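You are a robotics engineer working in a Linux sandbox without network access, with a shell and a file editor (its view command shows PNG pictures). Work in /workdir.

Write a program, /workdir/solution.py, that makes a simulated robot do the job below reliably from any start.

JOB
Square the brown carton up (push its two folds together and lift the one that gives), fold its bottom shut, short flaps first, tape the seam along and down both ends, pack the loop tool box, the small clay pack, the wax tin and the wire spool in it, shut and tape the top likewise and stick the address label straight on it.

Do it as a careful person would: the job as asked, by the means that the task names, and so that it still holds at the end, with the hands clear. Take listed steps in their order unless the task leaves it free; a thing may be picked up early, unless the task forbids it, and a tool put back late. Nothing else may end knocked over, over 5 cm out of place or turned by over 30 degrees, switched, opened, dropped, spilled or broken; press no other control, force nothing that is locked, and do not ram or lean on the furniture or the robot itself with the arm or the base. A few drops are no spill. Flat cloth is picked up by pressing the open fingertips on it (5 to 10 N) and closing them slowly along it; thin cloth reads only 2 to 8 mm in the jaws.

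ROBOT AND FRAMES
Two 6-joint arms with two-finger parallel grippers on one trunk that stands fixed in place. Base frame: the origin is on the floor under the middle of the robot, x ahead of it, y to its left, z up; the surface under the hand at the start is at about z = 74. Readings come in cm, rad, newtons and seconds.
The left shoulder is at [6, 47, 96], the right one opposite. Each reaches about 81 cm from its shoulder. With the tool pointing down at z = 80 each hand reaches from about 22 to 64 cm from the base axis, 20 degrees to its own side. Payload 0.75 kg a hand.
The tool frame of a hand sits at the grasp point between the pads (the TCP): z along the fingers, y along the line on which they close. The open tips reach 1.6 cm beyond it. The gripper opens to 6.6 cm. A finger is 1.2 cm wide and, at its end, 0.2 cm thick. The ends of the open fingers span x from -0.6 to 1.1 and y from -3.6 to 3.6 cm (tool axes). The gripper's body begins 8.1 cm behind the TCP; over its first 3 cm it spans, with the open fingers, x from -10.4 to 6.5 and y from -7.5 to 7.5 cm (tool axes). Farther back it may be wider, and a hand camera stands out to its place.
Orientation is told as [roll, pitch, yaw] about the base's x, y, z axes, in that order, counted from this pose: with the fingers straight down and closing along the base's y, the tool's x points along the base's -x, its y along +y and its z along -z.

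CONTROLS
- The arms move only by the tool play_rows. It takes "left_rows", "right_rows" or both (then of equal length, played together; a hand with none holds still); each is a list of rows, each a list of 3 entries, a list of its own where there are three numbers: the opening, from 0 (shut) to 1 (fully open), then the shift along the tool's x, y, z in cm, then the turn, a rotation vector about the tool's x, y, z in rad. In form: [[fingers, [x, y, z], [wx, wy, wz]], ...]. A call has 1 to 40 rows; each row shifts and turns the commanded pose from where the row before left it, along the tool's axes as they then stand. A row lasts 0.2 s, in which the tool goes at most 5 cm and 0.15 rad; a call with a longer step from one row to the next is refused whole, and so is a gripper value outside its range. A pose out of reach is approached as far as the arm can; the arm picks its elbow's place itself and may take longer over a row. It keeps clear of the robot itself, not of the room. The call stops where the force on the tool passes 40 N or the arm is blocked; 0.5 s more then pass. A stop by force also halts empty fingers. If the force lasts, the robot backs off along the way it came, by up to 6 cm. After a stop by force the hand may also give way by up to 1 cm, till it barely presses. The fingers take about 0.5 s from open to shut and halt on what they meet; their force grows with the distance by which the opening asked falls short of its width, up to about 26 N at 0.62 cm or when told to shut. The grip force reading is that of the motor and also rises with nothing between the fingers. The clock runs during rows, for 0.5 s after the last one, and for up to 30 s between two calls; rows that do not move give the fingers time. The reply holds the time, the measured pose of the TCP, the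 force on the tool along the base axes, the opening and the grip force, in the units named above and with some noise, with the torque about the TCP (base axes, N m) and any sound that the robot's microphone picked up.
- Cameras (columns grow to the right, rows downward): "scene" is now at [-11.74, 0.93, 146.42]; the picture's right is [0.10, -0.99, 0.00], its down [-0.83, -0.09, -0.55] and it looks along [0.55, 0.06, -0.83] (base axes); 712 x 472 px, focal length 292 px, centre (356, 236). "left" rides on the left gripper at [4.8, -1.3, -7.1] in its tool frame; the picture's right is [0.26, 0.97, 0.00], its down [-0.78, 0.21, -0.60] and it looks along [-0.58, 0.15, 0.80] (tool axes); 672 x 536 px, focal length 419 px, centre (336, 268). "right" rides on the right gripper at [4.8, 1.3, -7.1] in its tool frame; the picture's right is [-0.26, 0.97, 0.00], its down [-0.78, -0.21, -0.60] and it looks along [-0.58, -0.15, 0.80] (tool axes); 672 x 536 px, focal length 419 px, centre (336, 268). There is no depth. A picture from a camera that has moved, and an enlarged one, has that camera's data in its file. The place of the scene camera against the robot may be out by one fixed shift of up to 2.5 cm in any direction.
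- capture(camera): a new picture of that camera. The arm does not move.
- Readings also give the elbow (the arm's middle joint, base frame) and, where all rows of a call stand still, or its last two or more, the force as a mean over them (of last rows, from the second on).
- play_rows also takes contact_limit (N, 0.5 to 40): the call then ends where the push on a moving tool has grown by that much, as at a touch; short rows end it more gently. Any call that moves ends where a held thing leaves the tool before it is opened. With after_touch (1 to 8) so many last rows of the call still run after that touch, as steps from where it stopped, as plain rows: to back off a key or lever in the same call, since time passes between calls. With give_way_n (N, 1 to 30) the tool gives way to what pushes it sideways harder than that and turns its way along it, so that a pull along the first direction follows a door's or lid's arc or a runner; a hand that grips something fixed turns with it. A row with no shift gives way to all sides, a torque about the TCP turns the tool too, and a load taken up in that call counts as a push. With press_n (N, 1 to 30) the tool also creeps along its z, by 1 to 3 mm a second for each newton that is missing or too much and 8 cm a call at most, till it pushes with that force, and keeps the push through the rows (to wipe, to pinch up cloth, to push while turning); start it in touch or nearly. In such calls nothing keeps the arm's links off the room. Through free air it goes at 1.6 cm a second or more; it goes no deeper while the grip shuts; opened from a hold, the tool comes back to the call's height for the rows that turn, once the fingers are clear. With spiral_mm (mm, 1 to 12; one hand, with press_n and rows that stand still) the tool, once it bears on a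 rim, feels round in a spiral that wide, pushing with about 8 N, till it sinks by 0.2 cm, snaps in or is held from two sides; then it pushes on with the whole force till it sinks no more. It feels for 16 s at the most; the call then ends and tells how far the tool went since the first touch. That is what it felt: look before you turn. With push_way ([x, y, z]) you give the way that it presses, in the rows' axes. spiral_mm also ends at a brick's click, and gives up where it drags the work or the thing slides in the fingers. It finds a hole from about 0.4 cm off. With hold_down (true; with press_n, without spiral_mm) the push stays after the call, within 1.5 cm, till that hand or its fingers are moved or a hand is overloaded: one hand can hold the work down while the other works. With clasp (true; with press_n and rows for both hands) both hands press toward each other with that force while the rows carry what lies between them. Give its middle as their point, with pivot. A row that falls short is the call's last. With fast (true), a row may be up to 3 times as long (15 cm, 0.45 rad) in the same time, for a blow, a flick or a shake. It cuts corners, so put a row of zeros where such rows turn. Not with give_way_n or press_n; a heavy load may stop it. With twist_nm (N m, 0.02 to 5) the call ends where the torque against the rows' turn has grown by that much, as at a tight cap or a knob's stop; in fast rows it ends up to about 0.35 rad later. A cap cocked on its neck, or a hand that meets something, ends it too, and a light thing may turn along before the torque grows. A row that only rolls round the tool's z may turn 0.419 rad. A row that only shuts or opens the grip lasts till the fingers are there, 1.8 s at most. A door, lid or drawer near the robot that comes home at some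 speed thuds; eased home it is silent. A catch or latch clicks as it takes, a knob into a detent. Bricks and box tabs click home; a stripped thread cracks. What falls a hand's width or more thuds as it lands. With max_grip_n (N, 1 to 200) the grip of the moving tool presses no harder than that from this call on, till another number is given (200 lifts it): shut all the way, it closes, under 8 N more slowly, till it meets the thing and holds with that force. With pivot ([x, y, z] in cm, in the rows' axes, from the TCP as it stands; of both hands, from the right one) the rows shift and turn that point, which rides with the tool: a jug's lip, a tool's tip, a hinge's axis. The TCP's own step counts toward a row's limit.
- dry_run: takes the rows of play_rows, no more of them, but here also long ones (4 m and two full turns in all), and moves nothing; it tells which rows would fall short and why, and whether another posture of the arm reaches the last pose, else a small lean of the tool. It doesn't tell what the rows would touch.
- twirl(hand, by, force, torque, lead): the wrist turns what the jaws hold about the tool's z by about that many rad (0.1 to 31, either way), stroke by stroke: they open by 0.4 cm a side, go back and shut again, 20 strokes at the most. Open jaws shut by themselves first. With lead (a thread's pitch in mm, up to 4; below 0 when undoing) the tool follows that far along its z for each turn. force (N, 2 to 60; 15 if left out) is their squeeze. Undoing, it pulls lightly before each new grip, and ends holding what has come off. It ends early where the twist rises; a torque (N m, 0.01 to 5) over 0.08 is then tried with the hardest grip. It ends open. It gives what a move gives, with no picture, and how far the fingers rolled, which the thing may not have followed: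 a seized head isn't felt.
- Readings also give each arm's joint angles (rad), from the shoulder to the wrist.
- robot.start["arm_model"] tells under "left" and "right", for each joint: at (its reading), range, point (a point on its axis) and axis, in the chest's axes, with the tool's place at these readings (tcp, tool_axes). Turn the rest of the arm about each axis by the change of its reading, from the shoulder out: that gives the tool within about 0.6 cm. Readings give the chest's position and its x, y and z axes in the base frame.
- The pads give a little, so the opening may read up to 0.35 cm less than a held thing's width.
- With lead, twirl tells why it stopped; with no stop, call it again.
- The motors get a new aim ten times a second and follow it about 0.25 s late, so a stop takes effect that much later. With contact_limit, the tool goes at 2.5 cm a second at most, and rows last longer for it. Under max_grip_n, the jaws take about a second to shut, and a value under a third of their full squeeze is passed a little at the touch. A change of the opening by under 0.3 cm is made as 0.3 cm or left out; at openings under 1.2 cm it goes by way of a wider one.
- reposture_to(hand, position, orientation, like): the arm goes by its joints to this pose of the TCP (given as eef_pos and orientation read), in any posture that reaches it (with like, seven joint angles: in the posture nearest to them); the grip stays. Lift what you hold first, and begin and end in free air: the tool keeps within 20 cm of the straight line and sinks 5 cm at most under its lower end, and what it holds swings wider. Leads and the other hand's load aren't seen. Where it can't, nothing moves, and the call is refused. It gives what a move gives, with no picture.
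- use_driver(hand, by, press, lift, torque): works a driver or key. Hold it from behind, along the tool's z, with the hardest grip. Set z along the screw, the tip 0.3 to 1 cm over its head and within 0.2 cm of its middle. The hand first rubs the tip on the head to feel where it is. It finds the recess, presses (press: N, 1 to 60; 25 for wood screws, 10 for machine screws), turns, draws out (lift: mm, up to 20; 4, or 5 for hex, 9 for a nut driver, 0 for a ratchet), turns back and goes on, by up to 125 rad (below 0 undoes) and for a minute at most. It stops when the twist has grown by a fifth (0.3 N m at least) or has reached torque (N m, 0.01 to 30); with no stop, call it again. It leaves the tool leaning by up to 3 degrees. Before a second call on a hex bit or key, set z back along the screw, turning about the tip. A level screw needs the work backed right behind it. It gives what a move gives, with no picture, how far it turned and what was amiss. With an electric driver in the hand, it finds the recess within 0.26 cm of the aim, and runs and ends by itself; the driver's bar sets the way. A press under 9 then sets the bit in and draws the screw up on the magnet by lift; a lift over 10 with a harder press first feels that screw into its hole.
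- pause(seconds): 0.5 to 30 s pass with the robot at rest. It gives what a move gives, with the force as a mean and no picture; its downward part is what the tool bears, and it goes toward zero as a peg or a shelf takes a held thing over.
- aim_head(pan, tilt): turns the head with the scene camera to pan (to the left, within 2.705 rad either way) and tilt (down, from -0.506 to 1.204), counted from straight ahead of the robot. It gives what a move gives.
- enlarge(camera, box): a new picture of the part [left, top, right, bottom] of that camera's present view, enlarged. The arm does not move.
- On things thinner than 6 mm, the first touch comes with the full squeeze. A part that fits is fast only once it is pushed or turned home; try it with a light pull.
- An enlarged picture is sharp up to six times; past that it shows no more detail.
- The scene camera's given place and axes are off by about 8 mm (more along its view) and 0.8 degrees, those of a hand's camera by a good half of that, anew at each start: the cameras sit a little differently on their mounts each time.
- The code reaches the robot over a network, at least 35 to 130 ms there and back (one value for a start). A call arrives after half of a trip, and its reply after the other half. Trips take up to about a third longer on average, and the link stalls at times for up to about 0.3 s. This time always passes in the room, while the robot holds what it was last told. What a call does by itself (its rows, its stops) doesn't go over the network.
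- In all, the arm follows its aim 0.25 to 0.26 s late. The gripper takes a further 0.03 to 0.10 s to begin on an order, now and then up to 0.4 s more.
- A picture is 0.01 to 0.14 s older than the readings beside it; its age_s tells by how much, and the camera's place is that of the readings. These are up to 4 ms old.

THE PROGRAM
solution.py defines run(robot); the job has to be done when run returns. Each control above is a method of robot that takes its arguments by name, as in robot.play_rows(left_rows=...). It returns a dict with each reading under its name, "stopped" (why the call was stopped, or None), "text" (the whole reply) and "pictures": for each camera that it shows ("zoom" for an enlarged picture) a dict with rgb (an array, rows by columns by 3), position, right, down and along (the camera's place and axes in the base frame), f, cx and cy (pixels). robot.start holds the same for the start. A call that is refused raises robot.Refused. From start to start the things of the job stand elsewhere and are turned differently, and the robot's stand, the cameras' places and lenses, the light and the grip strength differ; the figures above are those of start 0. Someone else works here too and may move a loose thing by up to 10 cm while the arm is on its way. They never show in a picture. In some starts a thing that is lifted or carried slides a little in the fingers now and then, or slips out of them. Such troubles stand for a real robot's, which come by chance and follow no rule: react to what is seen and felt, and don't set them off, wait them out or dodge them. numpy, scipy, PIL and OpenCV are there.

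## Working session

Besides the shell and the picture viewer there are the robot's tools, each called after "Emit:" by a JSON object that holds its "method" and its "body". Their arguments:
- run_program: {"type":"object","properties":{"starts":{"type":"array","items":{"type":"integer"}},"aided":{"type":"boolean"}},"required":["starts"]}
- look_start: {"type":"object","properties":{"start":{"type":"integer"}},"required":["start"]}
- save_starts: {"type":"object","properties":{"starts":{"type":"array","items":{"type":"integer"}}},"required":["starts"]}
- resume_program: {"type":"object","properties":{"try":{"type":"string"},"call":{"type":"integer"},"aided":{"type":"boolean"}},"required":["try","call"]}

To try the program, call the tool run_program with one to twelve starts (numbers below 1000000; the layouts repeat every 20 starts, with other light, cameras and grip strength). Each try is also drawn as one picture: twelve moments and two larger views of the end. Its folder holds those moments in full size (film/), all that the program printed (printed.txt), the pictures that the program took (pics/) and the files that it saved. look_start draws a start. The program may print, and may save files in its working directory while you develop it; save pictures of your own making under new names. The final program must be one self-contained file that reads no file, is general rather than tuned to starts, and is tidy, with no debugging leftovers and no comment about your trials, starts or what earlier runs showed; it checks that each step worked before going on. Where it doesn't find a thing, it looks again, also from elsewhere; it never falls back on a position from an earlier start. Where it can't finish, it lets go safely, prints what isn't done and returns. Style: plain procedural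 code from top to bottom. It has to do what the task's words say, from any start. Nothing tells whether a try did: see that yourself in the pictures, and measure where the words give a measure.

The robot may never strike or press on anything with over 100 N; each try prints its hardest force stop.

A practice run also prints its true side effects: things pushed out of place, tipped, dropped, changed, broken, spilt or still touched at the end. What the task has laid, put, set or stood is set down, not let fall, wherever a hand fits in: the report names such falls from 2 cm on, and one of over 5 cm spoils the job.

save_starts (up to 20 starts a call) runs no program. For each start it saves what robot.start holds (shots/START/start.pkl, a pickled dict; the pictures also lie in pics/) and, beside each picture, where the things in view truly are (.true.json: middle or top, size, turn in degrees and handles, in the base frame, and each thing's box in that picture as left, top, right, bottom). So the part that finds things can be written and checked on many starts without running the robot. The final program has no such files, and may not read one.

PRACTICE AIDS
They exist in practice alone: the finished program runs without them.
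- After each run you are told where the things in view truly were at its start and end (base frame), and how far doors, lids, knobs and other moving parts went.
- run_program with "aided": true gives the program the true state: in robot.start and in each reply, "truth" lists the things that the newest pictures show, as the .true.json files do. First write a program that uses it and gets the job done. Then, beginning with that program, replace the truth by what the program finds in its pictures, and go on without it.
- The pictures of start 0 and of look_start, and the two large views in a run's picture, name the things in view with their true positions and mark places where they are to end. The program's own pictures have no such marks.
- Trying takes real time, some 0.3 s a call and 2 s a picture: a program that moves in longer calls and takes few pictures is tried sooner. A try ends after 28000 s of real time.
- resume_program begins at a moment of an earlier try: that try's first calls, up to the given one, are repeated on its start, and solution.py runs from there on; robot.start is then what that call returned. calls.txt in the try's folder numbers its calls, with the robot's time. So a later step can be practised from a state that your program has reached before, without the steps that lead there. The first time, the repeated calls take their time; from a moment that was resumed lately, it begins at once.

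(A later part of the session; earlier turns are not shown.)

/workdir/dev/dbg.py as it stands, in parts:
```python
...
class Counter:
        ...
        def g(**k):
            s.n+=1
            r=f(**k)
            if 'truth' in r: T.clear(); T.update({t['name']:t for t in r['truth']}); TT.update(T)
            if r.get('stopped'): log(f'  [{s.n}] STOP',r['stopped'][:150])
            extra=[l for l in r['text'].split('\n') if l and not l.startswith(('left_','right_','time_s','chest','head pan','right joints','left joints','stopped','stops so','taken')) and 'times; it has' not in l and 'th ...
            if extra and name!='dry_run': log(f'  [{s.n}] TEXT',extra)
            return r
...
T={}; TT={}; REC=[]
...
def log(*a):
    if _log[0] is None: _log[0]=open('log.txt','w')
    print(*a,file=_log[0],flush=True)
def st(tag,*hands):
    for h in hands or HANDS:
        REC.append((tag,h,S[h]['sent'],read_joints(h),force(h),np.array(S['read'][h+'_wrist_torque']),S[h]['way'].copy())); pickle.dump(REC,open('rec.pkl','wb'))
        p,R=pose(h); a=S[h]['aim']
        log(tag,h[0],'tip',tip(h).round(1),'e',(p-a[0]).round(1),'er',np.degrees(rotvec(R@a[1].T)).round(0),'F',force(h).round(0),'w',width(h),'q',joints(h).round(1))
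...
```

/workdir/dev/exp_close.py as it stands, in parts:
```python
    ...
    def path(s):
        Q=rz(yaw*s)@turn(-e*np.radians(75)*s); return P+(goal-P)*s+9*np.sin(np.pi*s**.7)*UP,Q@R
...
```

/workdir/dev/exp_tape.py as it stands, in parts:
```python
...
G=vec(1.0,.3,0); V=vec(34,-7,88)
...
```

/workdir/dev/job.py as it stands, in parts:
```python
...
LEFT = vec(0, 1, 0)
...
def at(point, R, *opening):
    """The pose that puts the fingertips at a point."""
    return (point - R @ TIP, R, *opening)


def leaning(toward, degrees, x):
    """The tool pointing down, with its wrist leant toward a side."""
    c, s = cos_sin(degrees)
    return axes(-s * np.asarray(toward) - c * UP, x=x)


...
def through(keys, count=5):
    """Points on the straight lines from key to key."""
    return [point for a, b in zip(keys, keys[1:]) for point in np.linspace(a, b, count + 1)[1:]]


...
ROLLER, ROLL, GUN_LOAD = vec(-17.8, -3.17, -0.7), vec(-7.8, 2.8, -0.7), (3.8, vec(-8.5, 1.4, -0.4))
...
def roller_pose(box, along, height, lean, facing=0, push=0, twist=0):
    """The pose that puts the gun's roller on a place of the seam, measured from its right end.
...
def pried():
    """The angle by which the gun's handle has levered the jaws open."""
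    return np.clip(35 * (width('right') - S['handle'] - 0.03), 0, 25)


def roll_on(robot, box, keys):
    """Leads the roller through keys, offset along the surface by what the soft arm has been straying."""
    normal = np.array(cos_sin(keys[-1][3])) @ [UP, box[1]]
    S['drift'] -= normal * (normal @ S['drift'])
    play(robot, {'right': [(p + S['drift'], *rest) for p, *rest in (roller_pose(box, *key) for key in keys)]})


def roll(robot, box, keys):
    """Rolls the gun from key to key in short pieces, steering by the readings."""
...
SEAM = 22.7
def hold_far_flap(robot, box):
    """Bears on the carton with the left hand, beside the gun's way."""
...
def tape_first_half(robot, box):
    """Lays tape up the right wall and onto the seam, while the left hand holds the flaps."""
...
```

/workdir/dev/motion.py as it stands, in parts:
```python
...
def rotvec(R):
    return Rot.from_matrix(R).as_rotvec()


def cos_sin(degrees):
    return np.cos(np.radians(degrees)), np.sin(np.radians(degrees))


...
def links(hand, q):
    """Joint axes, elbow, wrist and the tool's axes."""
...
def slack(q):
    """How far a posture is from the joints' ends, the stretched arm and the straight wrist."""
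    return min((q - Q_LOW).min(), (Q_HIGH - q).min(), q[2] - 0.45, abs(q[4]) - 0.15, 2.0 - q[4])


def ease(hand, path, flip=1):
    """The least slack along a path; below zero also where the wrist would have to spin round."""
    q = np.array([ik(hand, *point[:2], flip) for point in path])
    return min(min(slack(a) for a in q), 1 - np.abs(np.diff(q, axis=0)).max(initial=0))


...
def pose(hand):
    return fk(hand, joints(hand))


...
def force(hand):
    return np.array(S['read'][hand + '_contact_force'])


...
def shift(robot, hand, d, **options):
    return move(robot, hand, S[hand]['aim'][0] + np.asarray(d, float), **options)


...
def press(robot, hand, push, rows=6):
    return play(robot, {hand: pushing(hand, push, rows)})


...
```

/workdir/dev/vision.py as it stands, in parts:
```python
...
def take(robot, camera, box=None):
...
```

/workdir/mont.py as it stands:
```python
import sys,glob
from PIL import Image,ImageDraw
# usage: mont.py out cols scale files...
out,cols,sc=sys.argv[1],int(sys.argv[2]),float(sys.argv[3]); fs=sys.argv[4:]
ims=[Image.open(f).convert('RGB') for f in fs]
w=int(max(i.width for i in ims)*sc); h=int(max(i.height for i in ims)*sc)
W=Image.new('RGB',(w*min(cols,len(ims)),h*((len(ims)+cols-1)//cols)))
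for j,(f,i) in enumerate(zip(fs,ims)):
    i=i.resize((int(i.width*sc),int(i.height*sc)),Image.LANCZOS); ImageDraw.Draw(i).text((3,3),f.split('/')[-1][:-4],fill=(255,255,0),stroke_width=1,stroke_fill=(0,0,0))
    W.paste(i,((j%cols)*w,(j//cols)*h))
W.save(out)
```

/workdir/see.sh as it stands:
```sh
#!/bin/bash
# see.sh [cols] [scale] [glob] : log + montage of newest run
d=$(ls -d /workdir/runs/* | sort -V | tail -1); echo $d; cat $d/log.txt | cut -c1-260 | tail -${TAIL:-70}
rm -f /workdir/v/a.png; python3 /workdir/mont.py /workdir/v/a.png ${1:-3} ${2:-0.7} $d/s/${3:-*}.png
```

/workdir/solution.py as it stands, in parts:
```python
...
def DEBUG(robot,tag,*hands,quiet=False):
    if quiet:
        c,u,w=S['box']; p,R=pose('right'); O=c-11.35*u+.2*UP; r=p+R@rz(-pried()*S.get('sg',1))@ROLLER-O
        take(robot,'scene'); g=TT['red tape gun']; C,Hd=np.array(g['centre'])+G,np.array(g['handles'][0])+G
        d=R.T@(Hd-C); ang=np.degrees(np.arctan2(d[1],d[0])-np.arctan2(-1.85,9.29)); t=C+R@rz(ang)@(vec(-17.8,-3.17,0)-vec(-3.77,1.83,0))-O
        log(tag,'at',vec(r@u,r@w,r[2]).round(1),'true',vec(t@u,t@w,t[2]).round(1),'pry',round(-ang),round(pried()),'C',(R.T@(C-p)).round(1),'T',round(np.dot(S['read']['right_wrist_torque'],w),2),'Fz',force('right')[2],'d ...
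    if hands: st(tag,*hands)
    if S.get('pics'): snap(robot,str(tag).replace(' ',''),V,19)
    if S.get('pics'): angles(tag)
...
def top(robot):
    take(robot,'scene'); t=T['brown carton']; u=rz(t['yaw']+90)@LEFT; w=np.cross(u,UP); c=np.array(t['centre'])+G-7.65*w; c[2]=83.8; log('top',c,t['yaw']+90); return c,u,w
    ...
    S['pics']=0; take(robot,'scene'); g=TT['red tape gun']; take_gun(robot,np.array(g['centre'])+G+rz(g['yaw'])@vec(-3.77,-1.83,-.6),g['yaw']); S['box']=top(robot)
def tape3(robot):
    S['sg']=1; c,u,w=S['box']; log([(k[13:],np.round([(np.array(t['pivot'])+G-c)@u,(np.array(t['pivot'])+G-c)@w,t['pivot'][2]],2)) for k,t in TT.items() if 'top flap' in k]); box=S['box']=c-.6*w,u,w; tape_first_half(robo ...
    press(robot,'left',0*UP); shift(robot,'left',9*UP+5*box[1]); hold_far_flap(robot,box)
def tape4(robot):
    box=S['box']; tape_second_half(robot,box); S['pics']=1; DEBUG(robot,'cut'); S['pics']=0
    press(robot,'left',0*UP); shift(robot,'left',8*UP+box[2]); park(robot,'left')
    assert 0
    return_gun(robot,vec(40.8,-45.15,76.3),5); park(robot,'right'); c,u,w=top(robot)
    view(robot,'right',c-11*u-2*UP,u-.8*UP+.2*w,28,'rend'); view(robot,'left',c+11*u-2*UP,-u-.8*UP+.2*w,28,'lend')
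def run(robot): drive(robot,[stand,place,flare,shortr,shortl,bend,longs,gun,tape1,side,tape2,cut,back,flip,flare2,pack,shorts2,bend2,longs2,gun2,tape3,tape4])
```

View /workdir/v/a.png

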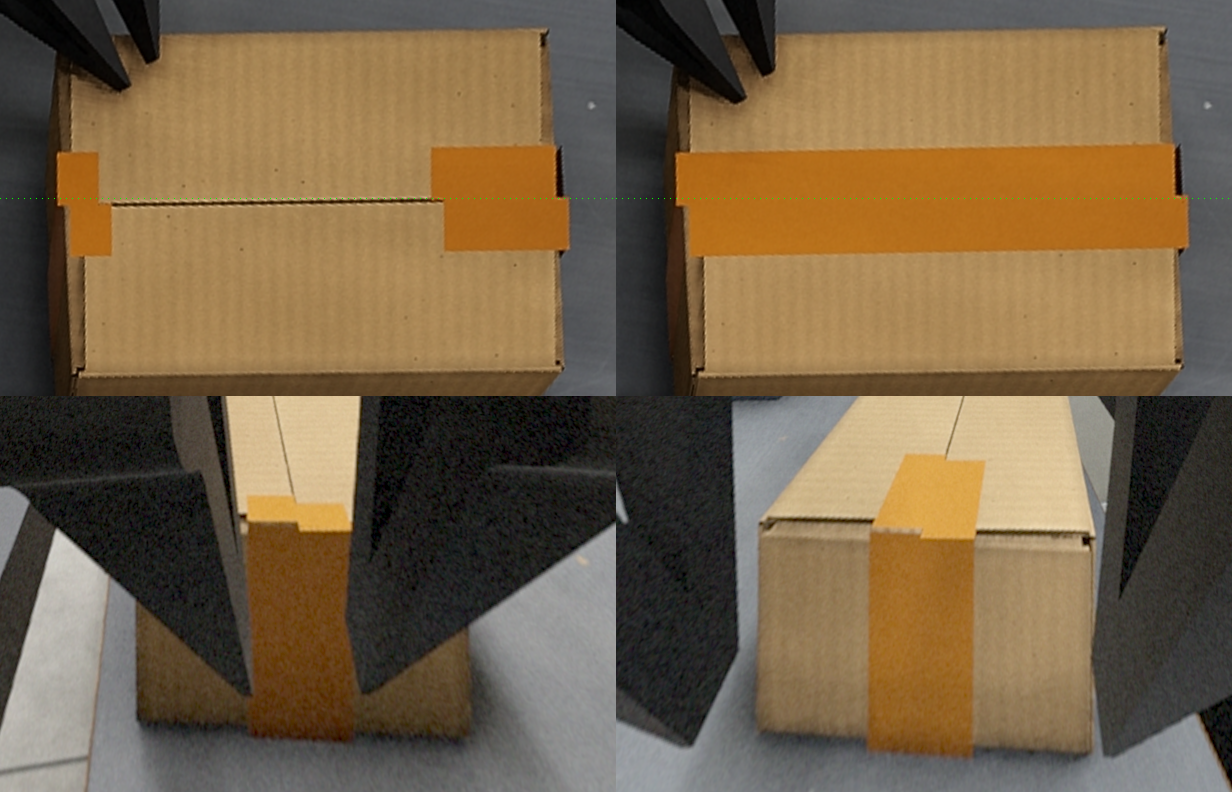

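```bash
cd /workdir
python3 - <<'E'
s=open('solution.py').read()
a=s.index("        c,u,w=S['box']; p,R=pose('right')"); b=s.index("    if hands: st(tag")
s=s[:a]+'''        c,u,w=S['true']; p,R=pose('right'); O=c-11.35*u+.2*UP; r=p+R@rz(-pried()*S.get('sg',1))@ROLLER-O
        take(robot,'scene'); g=TT['red tape gun']; C,Hd=np.array(g['centre'])+G,np.array(g['handles'][0])+G
        d=R.T@(Hd-C); ang=np.degrees(np.arctan2(d[1],d[0])-np.arctan2(-1.85,9.29)); tl=np.degrees(np.arcsin(-d[2]/9.29)); Rg=R@ry(tl)@rz(ang); t=C+Rg@vec(-14.03,-5.0,0)-O
        log(np.round(tag,1) if not isinstance(tag,str) else tag,'at',vec(r@u,r@w,r[2]).round(1),'true',vec(t@u,t@w,t[2]).round(1),'lean',round(np.degrees(np.arctan2(Rg[:,0]@u,Rg[2,0]))),'pry',round(-ang),round(pried()),'tl',round(tl,1),'Cz',(R.T@(C-p)).round(1)[2],'T',round(np.dot(S['read']['right_wrist_torque'],w),2),'F',(force('right')@np.c_[u,w,UP]).round()); return
'''+s[b:]
a=s.index("def tape3"); b=s.index("def run(")
s=s[:a]+'''def tape3(robot):
    S['sg']=1; c,u,w=S['box']; S['true']=c-.25*u-.03*w,u,w; box=S['box']=c-.25*u-.33*w,u,w; S['pics']=1; tape_first_half(robot,box); S['pics']=0
    press(robot,'left',0*UP); shift(robot,'left',9*UP+5*box[1]); hold_far_flap(robot,box)
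def tape4(robot):
    box=S['box']; S['pics']=1
    roll(robot, box, [(9, 0, 10, 0, 14), (20, 0, 15, 0, 14), (SEAM - 0.3, 0, 22, 0, 14), (SEAM + 0.3, 0, 40, 45, 5), (SEAM, -0.5, 46, 90, 2)])
def tape5(robot):
    box=S['box']; S['sg']=-1
    keys = [(SEAM, -0.5, 46, 90, 2, 0), (SEAM, -1, 46, 90, 5, -5), (SEAM, -2.1, 46, 90, 5, -7),(SEAM, -3.2, 46, 90, 5, -9),(SEAM, -4.3, 46, 90, 5, -11), (SEAM, -5.5, 46, 90, 5, -13),(SEAM, -5.5, 40, 90, 5, -13),(SEAM, -5.5, 32, 90, 5, -13)]
    for a,b in zip(keys,keys[1:]): roll_on(robot,box,through([a,b],3)); DEBUG(robot,b,quiet=True)
'''+s[b:].replace("tape4]","tape4,tape5]")
open('solution.py','w').write(s)
E
```

```text
(no output)
```

Emit:
{"method": "resume_program", "body": {"try": "082_start6", "call": 583, "aided": true}}

```text
start 6: the program ran to its end; ended at 1040 s after 73 calls; force stops 0; side effects: kit carton front top is still touched; kit gun is still touched; picture: runs/084_start6/film.png
truly, at the start (base frame, cm): brown carton middle [43.0, -10.7, 74.2], turned -80.0 degrees; loop tool box middle [42.2, 18.3, 75.2], turned 100.0 degrees; brown carton inside top [38.9, -11.4, 81.8], turned -80.0 degrees; small clay pack middle [31.9, 14.1, 75.6], turned -54.0 degrees; wax tin middle [39.5, 36.2, 75.3], turned -137.0 degrees; wire spool middle [30.4, 30.6, 75.7], turned 36.0 degrees; address label middle [55.0, 20.1, 81.5], turned -83.0 degrees; brown carton left bottom flap middle [34.3, -8.7, 74.8], turned to 0.0 degrees (shut 90.0, open 0.0); lid middle [41.0, 47.5, 84.6], turned -90.0 degrees; brown carton front bottom flap middle [34.5, -12.2, 74.2], turned to 0.0 degrees (shut 90.0, open 0.0); brown carton left wall middle [42.4, -7.2, 74.8], turned to 2.0 degrees (shut 90.0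, open 0.0); brown carton left top flap middle [50.5, -5.8, 74.8], turned to 0.0 degrees (shut 90.0, open 0.0); brown carton front top flap middle [51.5, -9.2, 74.2], turned to 0.0 degrees (shut 90.0, open 0.0); shellac tub middle [41.0, 47.5, 79.4], turned -90.0 degrees; brown carton back bottom flap middle [37.1, -27.0, 75.1], turned to 0.0 degrees (shut 90.0, open 0.0); brown carton back wall middle [45.6, -25.5, 75.1], turned to 178.0 degrees (shut 90.0, open 0.0)
truly, at the end (base frame, cm): brown carton middle [40.1, -9.2, 79.0], turned -81.0 degrees; small clay pack middle [29.7, -11.1, 76.3], turned -84.0 degrees; wax tin middle [39.9, 36.2, 75.3], turned -137.0 degrees; wire spool middle [29.2, 21.9, 75.7], turned 37.0 degrees; address label middle [55.0, 20.1, 81.5], turned -83.0 degrees; brown carton left top flap middle [31.5, -3.4, 82.8], turned to 99.2 degrees (shut 90.0, open 0.0); red tape gun middle [29.6, 5.3, 93.1], turned -82.0 degrees; brown carton front top flap middle [36.3, -9.8, 83.8], turned to 90.6 degrees (shut 90.0, open 0.0); brown carton left wall middle [30.7, 0.3, 79.0], turned to 87.7 degrees (shut 90.0, open 0.0); brown carton back top flap middle [28.8, -11.6, 83.8], turned to 90.4 degrees (shut 90.0, open 0.0); brown carton right top flap middle [33.6, -18.0, 83.1], turned to 95.0 degrees (shut 90.0, open 0.0); brown carton back wall middle [25.0, -12.3, 79.0], turned to 92.3 degrees (shut 90.0, open 0.0); brown carton right bottom flap middle [33.6, -18.0, 74.5], turned to 89.7 degrees (shut 90.0, open 0.0); brown carton right wall middle [34.4, -21.8, 79.0], turned to 87.7 degrees (shut 90.0, open 0.0); label feeder middle [57.6, 20.4, 77.7], turned -83.0 degrees; leaflet middle [78.8, -9.5, 87.3], turned -85.0 degrees
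truly, parts that move: brown carton left bottom flap turns from 90 (shut) to 0 (open) degrees: 0 at the start, 0 to 0 on the way, 0 at the end; brown carton front bottom flap turns from 90 (shut) to 0 (open) degrees: 0 at the start, 0 to 0 on the way, 0 at the end; brown carton left wall turns from 90 (shut) to 0 (open) degrees: 2 at the start, 2 to 87.7 on the way, 87.7 at the end; brown carton left top flap turns from 90 (shut) to 0 (open) degrees: 0 at the start, 0 to 99.2 on the way, 99.2 at the end; brown carton front top flap turns from 90 (shut) to 0 (open) degrees: 0 at the start, 0 to 90.6 on the way, 90.6 at the end; brown carton back bottom flap turns from 90 (shut) to 0 (open) degrees: 0 at the start, 0 to 0 on the way, 0 at the end; brown carton back wall turns from 90 (shut) to 0 (open) degrees: 178 at the start, 92.3 to 178 on the way, 92.3 at the end; brown carton back top flap turns from 90 (shut) to 0 (open) degrees: 90.5 at the start, 90.4 to 90.5 on the way, 90.4 at the end
```

```bash
cd /workdir; TAIL=90 ./see.sh 4 0.55 | sed 's/  */ /g' | cut -c1-150 | grep -v "File\|\^\|Trace\|bw="
```

```text
/workdir/runs/084_start6
[ -1. -4.5 -32. -90. 0. ] at [-2.2 -0.1 -4.3] true [-1.9 0.7 -4.2] lean -33 pry 0 0 tl 1.8 Cz -0.3 T -0.06 F [ -2. -2. -12.]
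[ -0.3 -4.5 -32. -90. 0. ] at [-1.6 -0. -4.1] true [-1.4 0.8 -4.1] lean -33 pry 0 0 tl 1.8 Cz -0.3 T -0.13 F [-2. -2. -0.]
 [594] TEXT ['heard: rip, rip']
wall at [ 2.1 -0.9 6.5] true [2.4 0.3 5.5] lean -46 pry 2 0 tl 3.1 Cz -0.2 T -0.14 F [ 2. -0. -11.]
[ 1.5 1.5 -20. 0. 0. ] at [ 1.7 -0.7 3.3] true [1.8 0.8 2.5] lean -20 pry 1 0 tl 3.5 Cz -0.1 T -0.0 F [-3. -2. -5.]
 [599] TEXT ['heard: rip']
[ 1.5 0. -15. 0. 14. ] at [ 1.1 -0.2 1.7] true [2.1 0.7 1.5] lean -18 pry -2 0 tl 1.7 Cz -0.3 T 0.67 F [-5. -1. 8.]
 [602] TEXT ['heard: rip']
[ 2.8 0. -5. 0. 14. ] at [ 2.5 -0.1 1.7] true [ 3.7 -0. 1.3] lean -8 pry -3 0 tl -0.8 Cz -0.5 T 0.49 F [-4. -1. 7.]
 [604] TEXT ['heard: rip']
[ 4. 0. 5. 0. 14.] at [ 4. -0.1 1.9] true [ 5. -0.4 1.3] lean 2 pry -2 0 tl -1.9 Cz -0.6 T 0.11 F [-5. -1. 10.]
 [607] TEXT ['heard: rip']
[ 6.5 0. 7.5 0. 14. ] at [ 6.4 -0.3 1.9] true [ 6.9 -0.6 1.3] lean 7 pry -1 0 tl -2.0 Cz -0.6 T -0.07 F [-5. -2. 9.]
 [609] TEXT ['heard: rip']
[ 9. 0. 10. 0. 14.] at [ 8.9 -0.4 1.9] true [ 9.2 -0.7 1.2] lean 10 pry -1 0 tl -1.9 Cz -0.5 T -0.15 F [-5. -1. 9.]
== done tape3 call 620 t 1012.9
 [621] TEXT ['heard: rip']
[11.2 0. 11. 0. 14. ] at [11.3 -0.3 1.9] true [11.5 -0.6 1.3] lean 10 pry -1 0 tl -2.1 Cz -0.5 T -0.14 F [-6. -1. 7.]
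 [623] TEXT ['heard: rip']
[13.4 0. 12. 0. 14. ] at [13.4 -0.3 1.9] true [13.9 -0.5 1.3] lean 11 pry -1 0 tl -1.8 Cz -0.5 T -0.2 F [-6. -2. 8.]
 [625] TEXT ['heard: rip']
[15.6 0. 13. 0. 14. ] at [15.4 -0.3 1.9] true [15.7 -0.6 1.3] lean 13 pry 0 0 tl -2.3 Cz -0.5 T -0.32 F [-6. -1. 9.]
 [627] TEXT ['heard: rip']
[17.8 0. 14. 0. 14. ] at [17.8 -0.2 1.9] true [18. -0.4 1.3] lean 14 pry 0 0 tl -1.7 Cz -0.4 T -0.29 F [-6. -0. 8.]
 [629] TEXT ['heard: rip']
[20. 0. 15. 0. 14.] at [20. -0.4 1.9] true [20.4 -0.8 1.3] lean 14 pry -1 0 tl -2.3 Cz -0.5 T -0.37 F [-6. -2. 9.]
 [632] TEXT ['heard: rip']
[22.4 0. 22. 0. 14. ] at [22.4 -0.4 1.8] true [22.5 -0.7 1.2] lean 22 pry 0 0 tl -2.4 Cz -0.4 T -0.48 F [-7. -1. 7.]
[22.7 0. 31. 22.5 9.5] at [22.8 -0.3 1.7] true [22.7 -0.5 1.2] lean 32 pry 0 0 tl -2.1 Cz -0.4 T -0.21 F [-8. -2. 3.]
[23. 0. 40. 45. 5.] at [24. -0.2 0.7] true [24.1 -0.6 0.1] lean 39 pry -1 0 tl -2.8 Cz -0.4 T 0.32 F [-10. -3. -2.]
[22.7 -0.5 46. 90. 2. ] at [24. -0. 0.] true [24.3 -0.5 -0.8] lean 43 pry -2 0 tl -3.1 Cz -0.4 T 0.42 F [-11. -2. -3.]
== done tape4 call 642 t 1029.4
[22.7 -1. 46. 90. 5. -5. ] at [23.5 -0.3 -0.6] true [24.1 -0.7 -1.8] lean 44 pry -6 2 tl -3.0 Cz -0.5 T 0.85 F [-0. -1. -2.]
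 [645] TEXT ['heard: rip']
[22.7 -2.1 46. 90. 5. -7. ] at [23.4 -0.3 -1.4] true [24.4 -0.7 -2.9] lean 42 pry -9 4 tl -2.9 Cz -0.4 T 0.91 F [ 3. -0. -2.]
 [647] TEXT ['heard: snap']
[22.7 -3.2 46. 90. 5. -9. ] at [23.4 -0. -1.7] true [24.2 -0.7 -3.2] lean 44 pry -10 5 tl -3.8 Cz -0.6 T 0.89 F [ 2. -2. 1.]
 [649] TEXT ['heard: rip']
[ 22.7 -4.3 46. 90. 5. -11. ] at [23.5 -0.2 -3.1] true [24.3 -0.8 -4.7] lean 43 pry -11 7 tl -3.5 Cz -0.5 T 1.0 F [-2. -2. -2.]
 [651] TEXT ['heard: snap, rip']
[ 22.7 -5.5 46. 90. 5. -13. ] at [23.7 -0.3 -4.4] true [24.2 -0.8 -5.8] lean 44 pry -13 9 tl -3.5 Cz -0.5 T 1.03 F [-3. -2. -1.]
 [653] TEXT ['heard: snap']
[ 22.7 -5.5 40. 90. 5. -13. ] at [23.3 -0.3 -5.1] true [24.1 -0.5 -6.4] lean 39 pry -14 10 tl -2.6 Cz -0.4 T 0.76 F [17. 3. -5.]
[ 22.7 -5.5 32. 90. 5. -13. ] at [23.6 -0.2 -4.2] true [24.6 -0.4 -5.5] lean 30 pry -14 10 tl -2.3 Cz -0.4 T 0.85 F [17. 1. -4.]
== done tape5 call 656 t 1039.4
```

View /workdir/v/a.png

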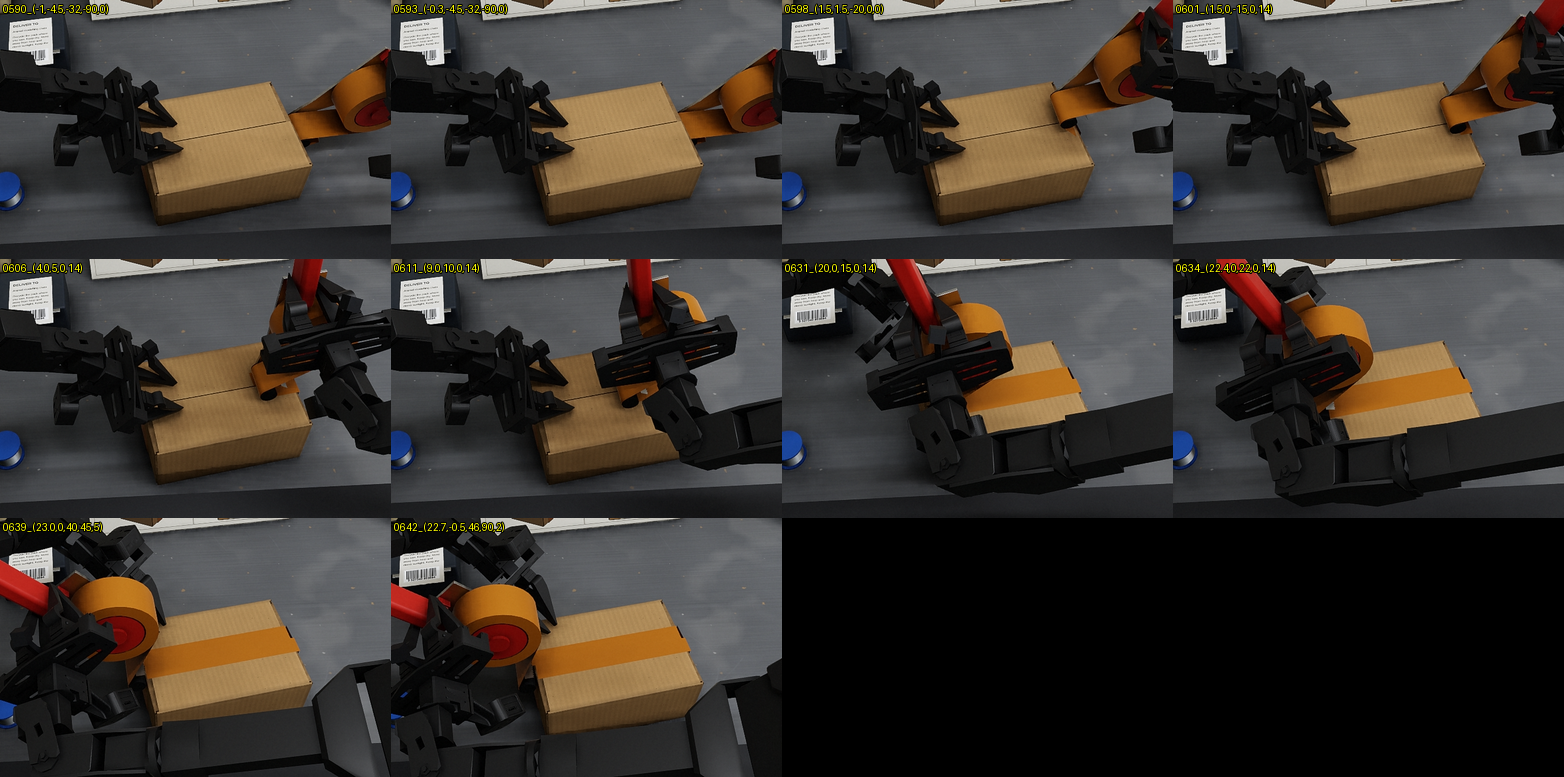

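```bash
cd /workdir; python3 - <<'E'
s=open('solution.py').read()
s=s.replace("'tl',round(tl,1),'Cz',(R.T@(C-p)).round(1)[2],","'tl',round(tl,1),'w:C,H,p',vec((C-O)@w,(Hd-O)@w,(p-O)@w).round(1),'er',(np.degrees(rotvec(R@S['right']['aim'][1].T))@np.c_[u,w,UP]).round(1),")
s=s.replace("'T',round(np.dot(S['read']['right_wrist_torque'],w),2),'F',(force('right')@np.c_[u,w,UP]).round())",")")
s=s.replace("box=S['box']=c-.25*u-.33*w,u,w; S['pics']=1","box=S['box']=c-.25*u+.05*w,u,w; S['pics']=0")
s=s.replace("box=S['box']; S['pics']=1\n    roll(robot, box, [(9","box=S['box']; S['pics']=0\n    roll(robot, box, [(9")
s=s.replace("tape4,tape5]","tape4]")
open('solution.py','w').write(s)
E
```

```text
(no output)
```

Emit:
{"method": "resume_program", "body": {"try": "082_start6", "call": 583, "aided": true}}

```text
start 6: the program ran to its end; ended at 1025 s after 46 calls; force stops 0; side effects: kit carton front top is still touched; kit gun is still touched; picture: runs/085_start6/film.png
truly, at the start (base frame, cm): brown carton middle [43.0, -10.7, 74.2], turned -80.0 degrees; loop tool box middle [42.2, 18.3, 75.2], turned 100.0 degrees; brown carton inside top [38.9, -11.4, 81.8], turned -80.0 degrees; small clay pack middle [31.9, 14.1, 75.6], turned -54.0 degrees; wax tin middle [39.5, 36.2, 75.3], turned -137.0 degrees; wire spool middle [30.4, 30.6, 75.7], turned 36.0 degrees; address label middle [55.0, 20.1, 81.5], turned -83.0 degrees; brown carton left bottom flap middle [34.3, -8.7, 74.8], turned to 0.0 degrees (shut 90.0, open 0.0); lid middle [41.0, 47.5, 84.6], turned -90.0 degrees; brown carton front bottom flap middle [34.5, -12.2, 74.2], turned to 0.0 degrees (shut 90.0, open 0.0); brown carton left wall middle [42.4, -7.2, 74.8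], turned to 2.0 degrees (shut 90.0, open 0.0); brown carton left top flap middle [50.5, -5.8, 74.8], turned to 0.0 degrees (shut 90.0, open 0.0); brown carton front top flap middle [51.5, -9.2, 74.2], turned to 0.0 degrees (shut 90.0, open 0.0); shellac tub middle [41.0, 47.5, 79.4], turned -90.0 degrees; brown carton back bottom flap middle [37.1, -27.0, 75.1], turned to 0.0 degrees (shut 90.0, open 0.0); brown carton back wall middle [45.6, -25.5, 75.1], turned to 178.0 degrees (shut 90.0, open 0.0)
truly, at the end (base frame, cm): brown carton middle [40.0, -9.0, 79.0], turned -81.0 degrees; small clay pack middle [29.6, -10.8, 76.3], turned -84.0 degrees; wax tin middle [39.9, 36.2, 75.3], turned -137.0 degrees; wire spool middle [29.2, 21.9, 75.7], turned 37.0 degrees; address label middle [55.0, 20.1, 81.5], turned -83.0 degrees; brown carton left top flap middle [31.5, -3.1, 82.8], turned to 99.3 degrees (shut 90.0, open 0.0); red tape gun middle [29.8, 8.4, 97.1], turned -83.0 degrees; brown carton front top flap middle [36.2, -9.6, 83.8], turned to 90.6 degrees (shut 90.0, open 0.0); brown carton left wall middle [30.7, 0.6, 79.0], turned to 87.7 degrees (shut 90.0, open 0.0); brown carton back top flap middle [28.7, -11.3, 83.8], turned to 90.4 degrees (shut 90.0, open 0.0); brown carton right top flap middle [33.5, -17.7, 83.1], turned to 95.0 degrees (shut 90.0, open 0.0); brown carton back wall middle [24.9, -11.9, 79.0], turned to 92.3 degrees (shut 90.0, open 0.0); brown carton right bottom flap middle [33.5, -17.7, 74.5], turned to 89.7 degrees (shut 90.0, open 0.0); label feeder middle [57.6, 20.4, 77.7], turned -83.0 degrees; lid middle [41.0, 47.5, 84.6], turned -90.0 degrees; leaflet middle [78.8, -9.5, 87.3], turned -85.0 degrees
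truly, parts that move: brown carton left bottom flap turns from 90 (shut) to 0 (open) degrees: 0 at the start, 0 to 0 on the way, 0 at the end; brown carton front bottom flap turns from 90 (shut) to 0 (open) degrees: 0 at the start, 0 to 0 on the way, 0 at the end; brown carton left wall turns from 90 (shut) to 0 (open) degrees: 2 at the start, 2 to 87.7 on the way, 87.7 at the end; brown carton left top flap turns from 90 (shut) to 0 (open) degrees: 0 at the start, 0 to 99.3 on the way, 99.3 at the end; brown carton front top flap turns from 90 (shut) to 0 (open) degrees: 0 at the start, 0 to 90.6 on the way, 90.6 at the end; brown carton back bottom flap turns from 90 (shut) to 0 (open) degrees: 0 at the start, 0 to 0 on the way, 0 at the end; brown carton back wall turns from 90 (shut) to 0 (open) degrees: 178 at the start, 92.3 to 178 on the way, 92.3 at the end; brown carton back top flap turns from 90 (shut) to 0 (open) degrees: 90.5 at the start, 90.4 to 90.5 on the way, 90.4 at the end
```

```bash
cd /workdir; cat $(ls -d runs/* | tail -1)/log.txt | sed 's/  */ /g' | cut -c1-170 | grep -v "File\|\^\|Trace\|bw="
```

```text
[ -1. -4.5 -32. -90. 0. ] at [-2.2 0.1 -4.4] true [-1.9 1. -4.2] lean -33 pry -1 0 tl 2.2 w:C,H,p [0.4 0.1 0.8] er [ 0.1 0.3 -0.2]
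[ -0.3 -4.5 -32. -90. 0. ] at [-1.6 0.5 -4.1] true [-1.2 1.3 -4. ] lean -33 pry -1 0 tl 1.9 w:C,H,p [0.6 0.2 0.9] er [-0.7 0.3 -0.6]
 [590] TEXT ['heard: rip, rip, rip']
wall at [ 2.4 -0.5 6.7] true [2.8 0.9 5.8] lean -47 pry 2 0 tl 3.6 w:C,H,p [ 0.2 -0.4 0.4] er [-0.4 1.3 0.8]
[ 1.5 1.5 -20. 0. 0. ] at [ 1.6 -0.1 3.1] true [1.8 1.3 2.3] lean -20 pry 1 0 tl 3.6 w:C,H,p [ 0.4 -0.3 0.5] er [-0.2 0.6 0. ]
[ 1.5 0. -15. 0. 14. ] at [1.2 0.2 1.8] true [2.2 1.1 1.5] lean -18 pry -2 0 tl 1.9 w:C,H,p [0.5 0.1 0.7] er [-0.3 0.4 -0.5]
 [596] TEXT ['heard: rip']
[ 2.8 0. -5. 0. 14. ] at [2.5 0.1 1.8] true [3.4 0.6 1.3] lean -7 pry -2 0 tl 0.7 w:C,H,p [0.3 0.1 0.6] er [-0.6 0.4 -0.7]
 [598] TEXT ['heard: rip']
[ 4. 0. 5. 0. 14.] at [4. 0.1 1.9] true [4.8 0.4 1.3] lean 3 pry -2 0 tl -0.2 w:C,H,p [0.3 0.2 0.6] er [-0.7 0.2 -0.8]
 [600] TEXT ['heard: rip']
[ 6.5 0. 7.5 0. 14. ] at [6.2 0.2 1.9] true [6.8 0.2 1.3] lean 6 pry -2 0 tl -1.3 w:C,H,p [0.3 0.4 0.7] er [-0.7 -0.2 -0.7]
 [602] TEXT ['heard: rip']
[ 9. 0. 10. 0. 14.] at [9. 0. 1.9] true [ 9.3 -0.2 1.2] lean 10 pry -1 0 tl -1.9 w:C,H,p [0. 0.3 0.5] er [-0.6 -0.4 -0.5]
== done tape3 call 611 t 1009.2
 [612] TEXT ['heard: rip']
[11.2 0. 11. 0. 14. ] at [11.3 -0. 2. ] true [11.5 -0.3 1.3] lean 10 pry 0 0 tl -1.8 w:C,H,p [0. 0.3 0.5] er [-0.6 0.1 -0.7]
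 [614] TEXT ['heard: rip']
[13.4 0. 12. 0. 14. ] at [13.3 0. 1.9] true [13.6 -0.2 1.3] lean 12 pry -1 0 tl -2.0 w:C,H,p [0.1 0.4 0.6] er [-0.6 -0.2 -0.8]
 [616] TEXT ['heard: rip']
[15.6 0. 13. 0. 14. ] at [15.5 0.1 1.9] true [15.6 -0.1 1.3] lean 13 pry 0 0 tl -1.9 w:C,H,p [0.2 0.6 0.7] er [-0.3 -0.3 -0.6]
 [618] TEXT ['heard: rip']
[17.8 0. 14. 0. 14. ] at [17.8 0.1 1.9] true [18.1 -0.1 1.3] lean 14 pry -1 0 tl -1.5 w:C,H,p [0.2 0.4 0.6] er [-0.5 -0.3 -0.9]
 [620] TEXT ['heard: rip']
[20. 0. 15. 0. 14.] at [20.1 0.1 1.9] true [20.3 -0.2 1.3] lean 15 pry 0 0 tl -2.3 w:C,H,p [0.3 0.6 0.7] er [-0.4 -0.2 -0.7]
 [622] TEXT ['heard: rip']
[22.4 0. 22. 0. 14. ] at [22.5 -0. 1.8] true [22.5 -0.3 1.2] lean 22 pry 0 0 tl -2.5 w:C,H,p [0.2 0.6 0.6] er [-0.3 -0.1 -0.7]
[22.7 0. 31. 22.5 9.5] at [22.9 0.2 1.7] true [22.5 -0.1 1.2] lean 33 pry 1 0 tl -2.5 w:C,H,p [0.4 0.9 0.9] er [-0.3 -1. -0.6]
[23. 0. 40. 45. 5.] at [24.1 0. 0.7] true [24. -0.2 0.1] lean 39 pry 0 0 tl -2.4 w:C,H,p [0.3 0.8 0.8] er [-0.4 0.2 -0.8]
[22.7 -0.5 46. 90. 2. ] at [24.1 0.3 0.3] true [24.2 0.1 -0.4] lean 44 pry -1 0 tl -2.1 w:C,H,p [0.3 0.6 0.7] er [-1.5 0.6 -0.2]
== done tape4 call 629 t 1025.1
```

```bash
cd /workdir; cat > /tmp/e2.py <<'E'
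import sys; sys.path.insert(0,'/workdir/dev')
from job import *
np.set_printoptions(precision=1,suppress=True,linewidth=200)
def seg(a,b,n=30): return np.linspace(a,b,n)
def hold(box,ww=5.5,uu=7.5,az=45,lean=58):
    c,u,w=box; side=np.array(cos_sin(az))@[w,u]; R=leaning(side,lean,side); return at(c+ww*w+uu*u+.6*UP,R)
def dist(box,L,key):
    q=ik('left',*L); _,e,wr,R=links('left',q)
    arm=np.vstack([seg(e,wr),seg(wr,L[0]-8*R[:,2])])
    p,Rr=roller_pose(box,*key)[:2]; G=roller_pose(box,*key[:5])[1]
    h=seg(p+G@vec(-1,0,0),p+G@vec(11,-.3,0))
    return np.linalg.norm(arm[:,None]-h[None],axis=2).min()
for z in (91.2,83.8):
  for cx,cy,th in ((33.5,-9.5,11),(35,-9.5,11),(33.5,-11,11),(33.5,-9.5,8),(33.5,-9.5,14)):
    u=rz(th)@LEFT; box=vec(cx,cy,z),u,np.cross(u,UP)
    L=hold(box)
    print(z,cx,cy,th,'L',round(ease('left',[L]),2))
    for lean in (46,52,58):
        keys=[(SEAM,d,lean,90,5,t) for d,t in ((0,0),(-1,-5),(-2.5,-8),(-4,-11),(-5.5,-13))]
        print('   ',lean,np.array([dist(box,L,k) for k in keys]),[round(float(slack(ik('right',*roller_pose(box,*k)[:2]))),2) for k in keys], ik('right',*roller_pose(box,*keys[-1])[:2]))
E
python3 /tmp/e2.py
```

```text
91.2 33.5 -9.5 11 L 0.47
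    46 [6.8 6.5 6.3 6.3 6.7] [0.33, 0.33, 0.31, 0.29, 0.27] [ 1.5  0.9  0.9 -1.6  1.3 -2.3]
    52 [4.8 4.9 5.3 6.  7. ] [0.23, 0.23, 0.22, 0.2, 0.18] [ 1.5  1.   0.8 -1.6  1.3 -2.5]
    58 [4.4 5.  6.  7.2 8.5] [0.04, 0.07, 0.09, 0.09, 0.07] [ 1.5  1.2  0.6 -1.6  1.3 -2.6]
91.2 35 -9.5 11 L 0.42
    46 [6.9 6.4 6.  5.9 6.2] [0.33, 0.32, 0.3, 0.29, 0.27] [ 1.5  1.   0.9 -1.6  1.3 -2.3]
    52 [4.6 4.4 4.7 5.2 6.1] [0.21, 0.22, 0.21, 0.19, 0.17] [ 1.5  1.   0.7 -1.6  1.3 -2.5]
    58 [3.5 4.1 5.1 6.3 7.5] [0.01, 0.04, 0.07, 0.08, 0.06] [ 1.5  1.2  0.6 -1.6  1.3 -2.7]
91.2 33.5 -11 11 L 0.43
    46 [7.5 7.1 6.8 6.7 6.9] [0.41, 0.4, 0.38, 0.36, 0.34] [ 1.5  0.9  1.  -1.7  1.3 -2.3]
    52 [5.3 5.3 5.5 6.  6.8] [0.33, 0.32, 0.3, 0.28, 0.26] [ 1.5  1.   0.9 -1.6  1.3 -2.4]
    58 [4.4 4.9 5.8 6.9 8.1] [0.24, 0.23, 0.21, 0.2, 0.17] [ 1.5  1.   0.8 -1.6  1.3 -2.5]
91.2 33.5 -9.5 8 L 0.41
    46 [6.3 5.8 5.3 5.2 5.4] [0.22, 0.25, 0.24, 0.22, 0.21] [ 1.5  1.   0.8 -1.6  1.3 -2.4]
    52 [3.8 3.6 3.8 4.5 5.4] [-0.0, 0.03, 0.07, 0.1, 0.09] [ 1.5  1.1  0.6 -1.6  1.3 -2.6]
    58 [2.7 3.3 4.4 5.7 7.1] [-0.25, -0.25, -0.25, -0.25, -0.25] [ 1.5  1.3  0.2 -1.6  1.4 -2.8]
91.2 33.5 -9.5 14 L 0.52
    46 [7.6 7.4 7.4 7.6 8. ] [0.4, 0.39, 0.37, 0.35, 0.33] [ 1.5  0.9  1.  -1.7  1.3 -2.3]
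    52 [6.1 6.3 6.8 7.5 8.4] [0.32, 0.31, 0.29, 0.27, 0.25] [ 1.5  1.   0.9 -1.7  1.3 -2.4]
    58 [6.  6.5 7.6 8.7 9.8] [0.23, 0.22, 0.2, 0.19, 0.16] [ 1.5  1.1  0.8 -1.6  1.3 -2.5]
83.8 33.5 -9.5 11 L 0.34
    46 [6.3 6.5 6.9 7.6 8.4] [0.25, 0.23, 0.21, 0.18, 0.15] [ 1.5  1.1  0.9 -1.7  1.3 -2.2]
    52 [5.9 6.5 7.4 8.4 9.6] [0.15, 0.14, 0.11, 0.08, 0.05] [ 1.5  1.2  0.7 -1.7  1.3 -2.3]
    58 [ 7.1  7.9  9.1 10.3 11.6] [0.04, 0.02, -0.0, -0.04, -0.07] [ 1.5  1.3  0.5 -1.6  1.3 -2.5]
83.8 35 -9.5 11 L 0.3
    46 [5.9 6.  6.3 6.9 7.6] [0.24, 0.22, 0.2, 0.17, 0.14] [ 1.5  1.1  0.9 -1.7  1.3 -2.2]
    52 [5.1 5.6 6.5 7.5 8.7] [0.15, 0.13, 0.1, 0.08, 0.04] [ 1.5  1.2  0.7 -1.7  1.3 -2.4]
    58 [ 6.1  6.9  8.1  9.4 10.6] [0.03, 0.01, -0.01, -0.05, -0.08] [ 1.5  1.3  0.5 -1.6  1.3 -2.5]
83.8 33.5 -11 11 L 0.31
    46 [6.7 6.7 7.  7.6 8.3] [0.31, 0.3, 0.27, 0.24, 0.21] [ 1.5  1.   1.  -1.7  1.3 -2.1]
    52 [5.9 6.4 7.2 8.1 9.2] [0.23, 0.21, 0.19, 0.16, 0.13] [ 1.5  1.1  0.9 -1.7  1.3 -2.3]
    58 [ 6.7  7.4  8.6  9.8 11. ] [0.14, 0.12, 0.1, 0.07, 0.03] [ 1.5  1.2  0.8 -1.7  1.3 -2.4]
83.8 33.5 -9.5 8 L 0.29
    46 [5.1 5.2 5.5 6.2 7. ] [0.18, 0.16, 0.14, 0.11, 0.08] [ 1.5  1.1  0.8 -1.6  1.4 -2.3]
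    52 [4.3 4.9 5.9 7.  8.2] [0.06, 0.05, 0.02, -0.01, -0.04] [ 1.5  1.3  0.6 -1.6  1.4 -2.4]
    58 [ 5.6  6.4  7.7  8.9 10.3] [-0.25, -0.25, -0.25, -0.25, -0.25] [ 1.5  1.5  0.2 -1.6  1.4 -2.7]
83.8 33.5 -9.5 14 L 0.39
    46 [7.5 7.8 8.3 8.9 9.7] [0.3, 0.29, 0.26, 0.23, 0.2] [ 1.5  1.   1.  -1.7  1.3 -2.1]
    52 [ 7.4  8.   8.8  9.8 10.9] [0.22, 0.21, 0.18, 0.15, 0.12] [ 1.5  1.1  0.9 -1.7  1.3 -2.3]
    58 [ 8.6  9.3 10.4 11.6 12.8] [0.13, 0.12, 0.09, 0.06, 0.02] [ 1.5  1.2  0.7 -1.7  1.3 -2.4]
```

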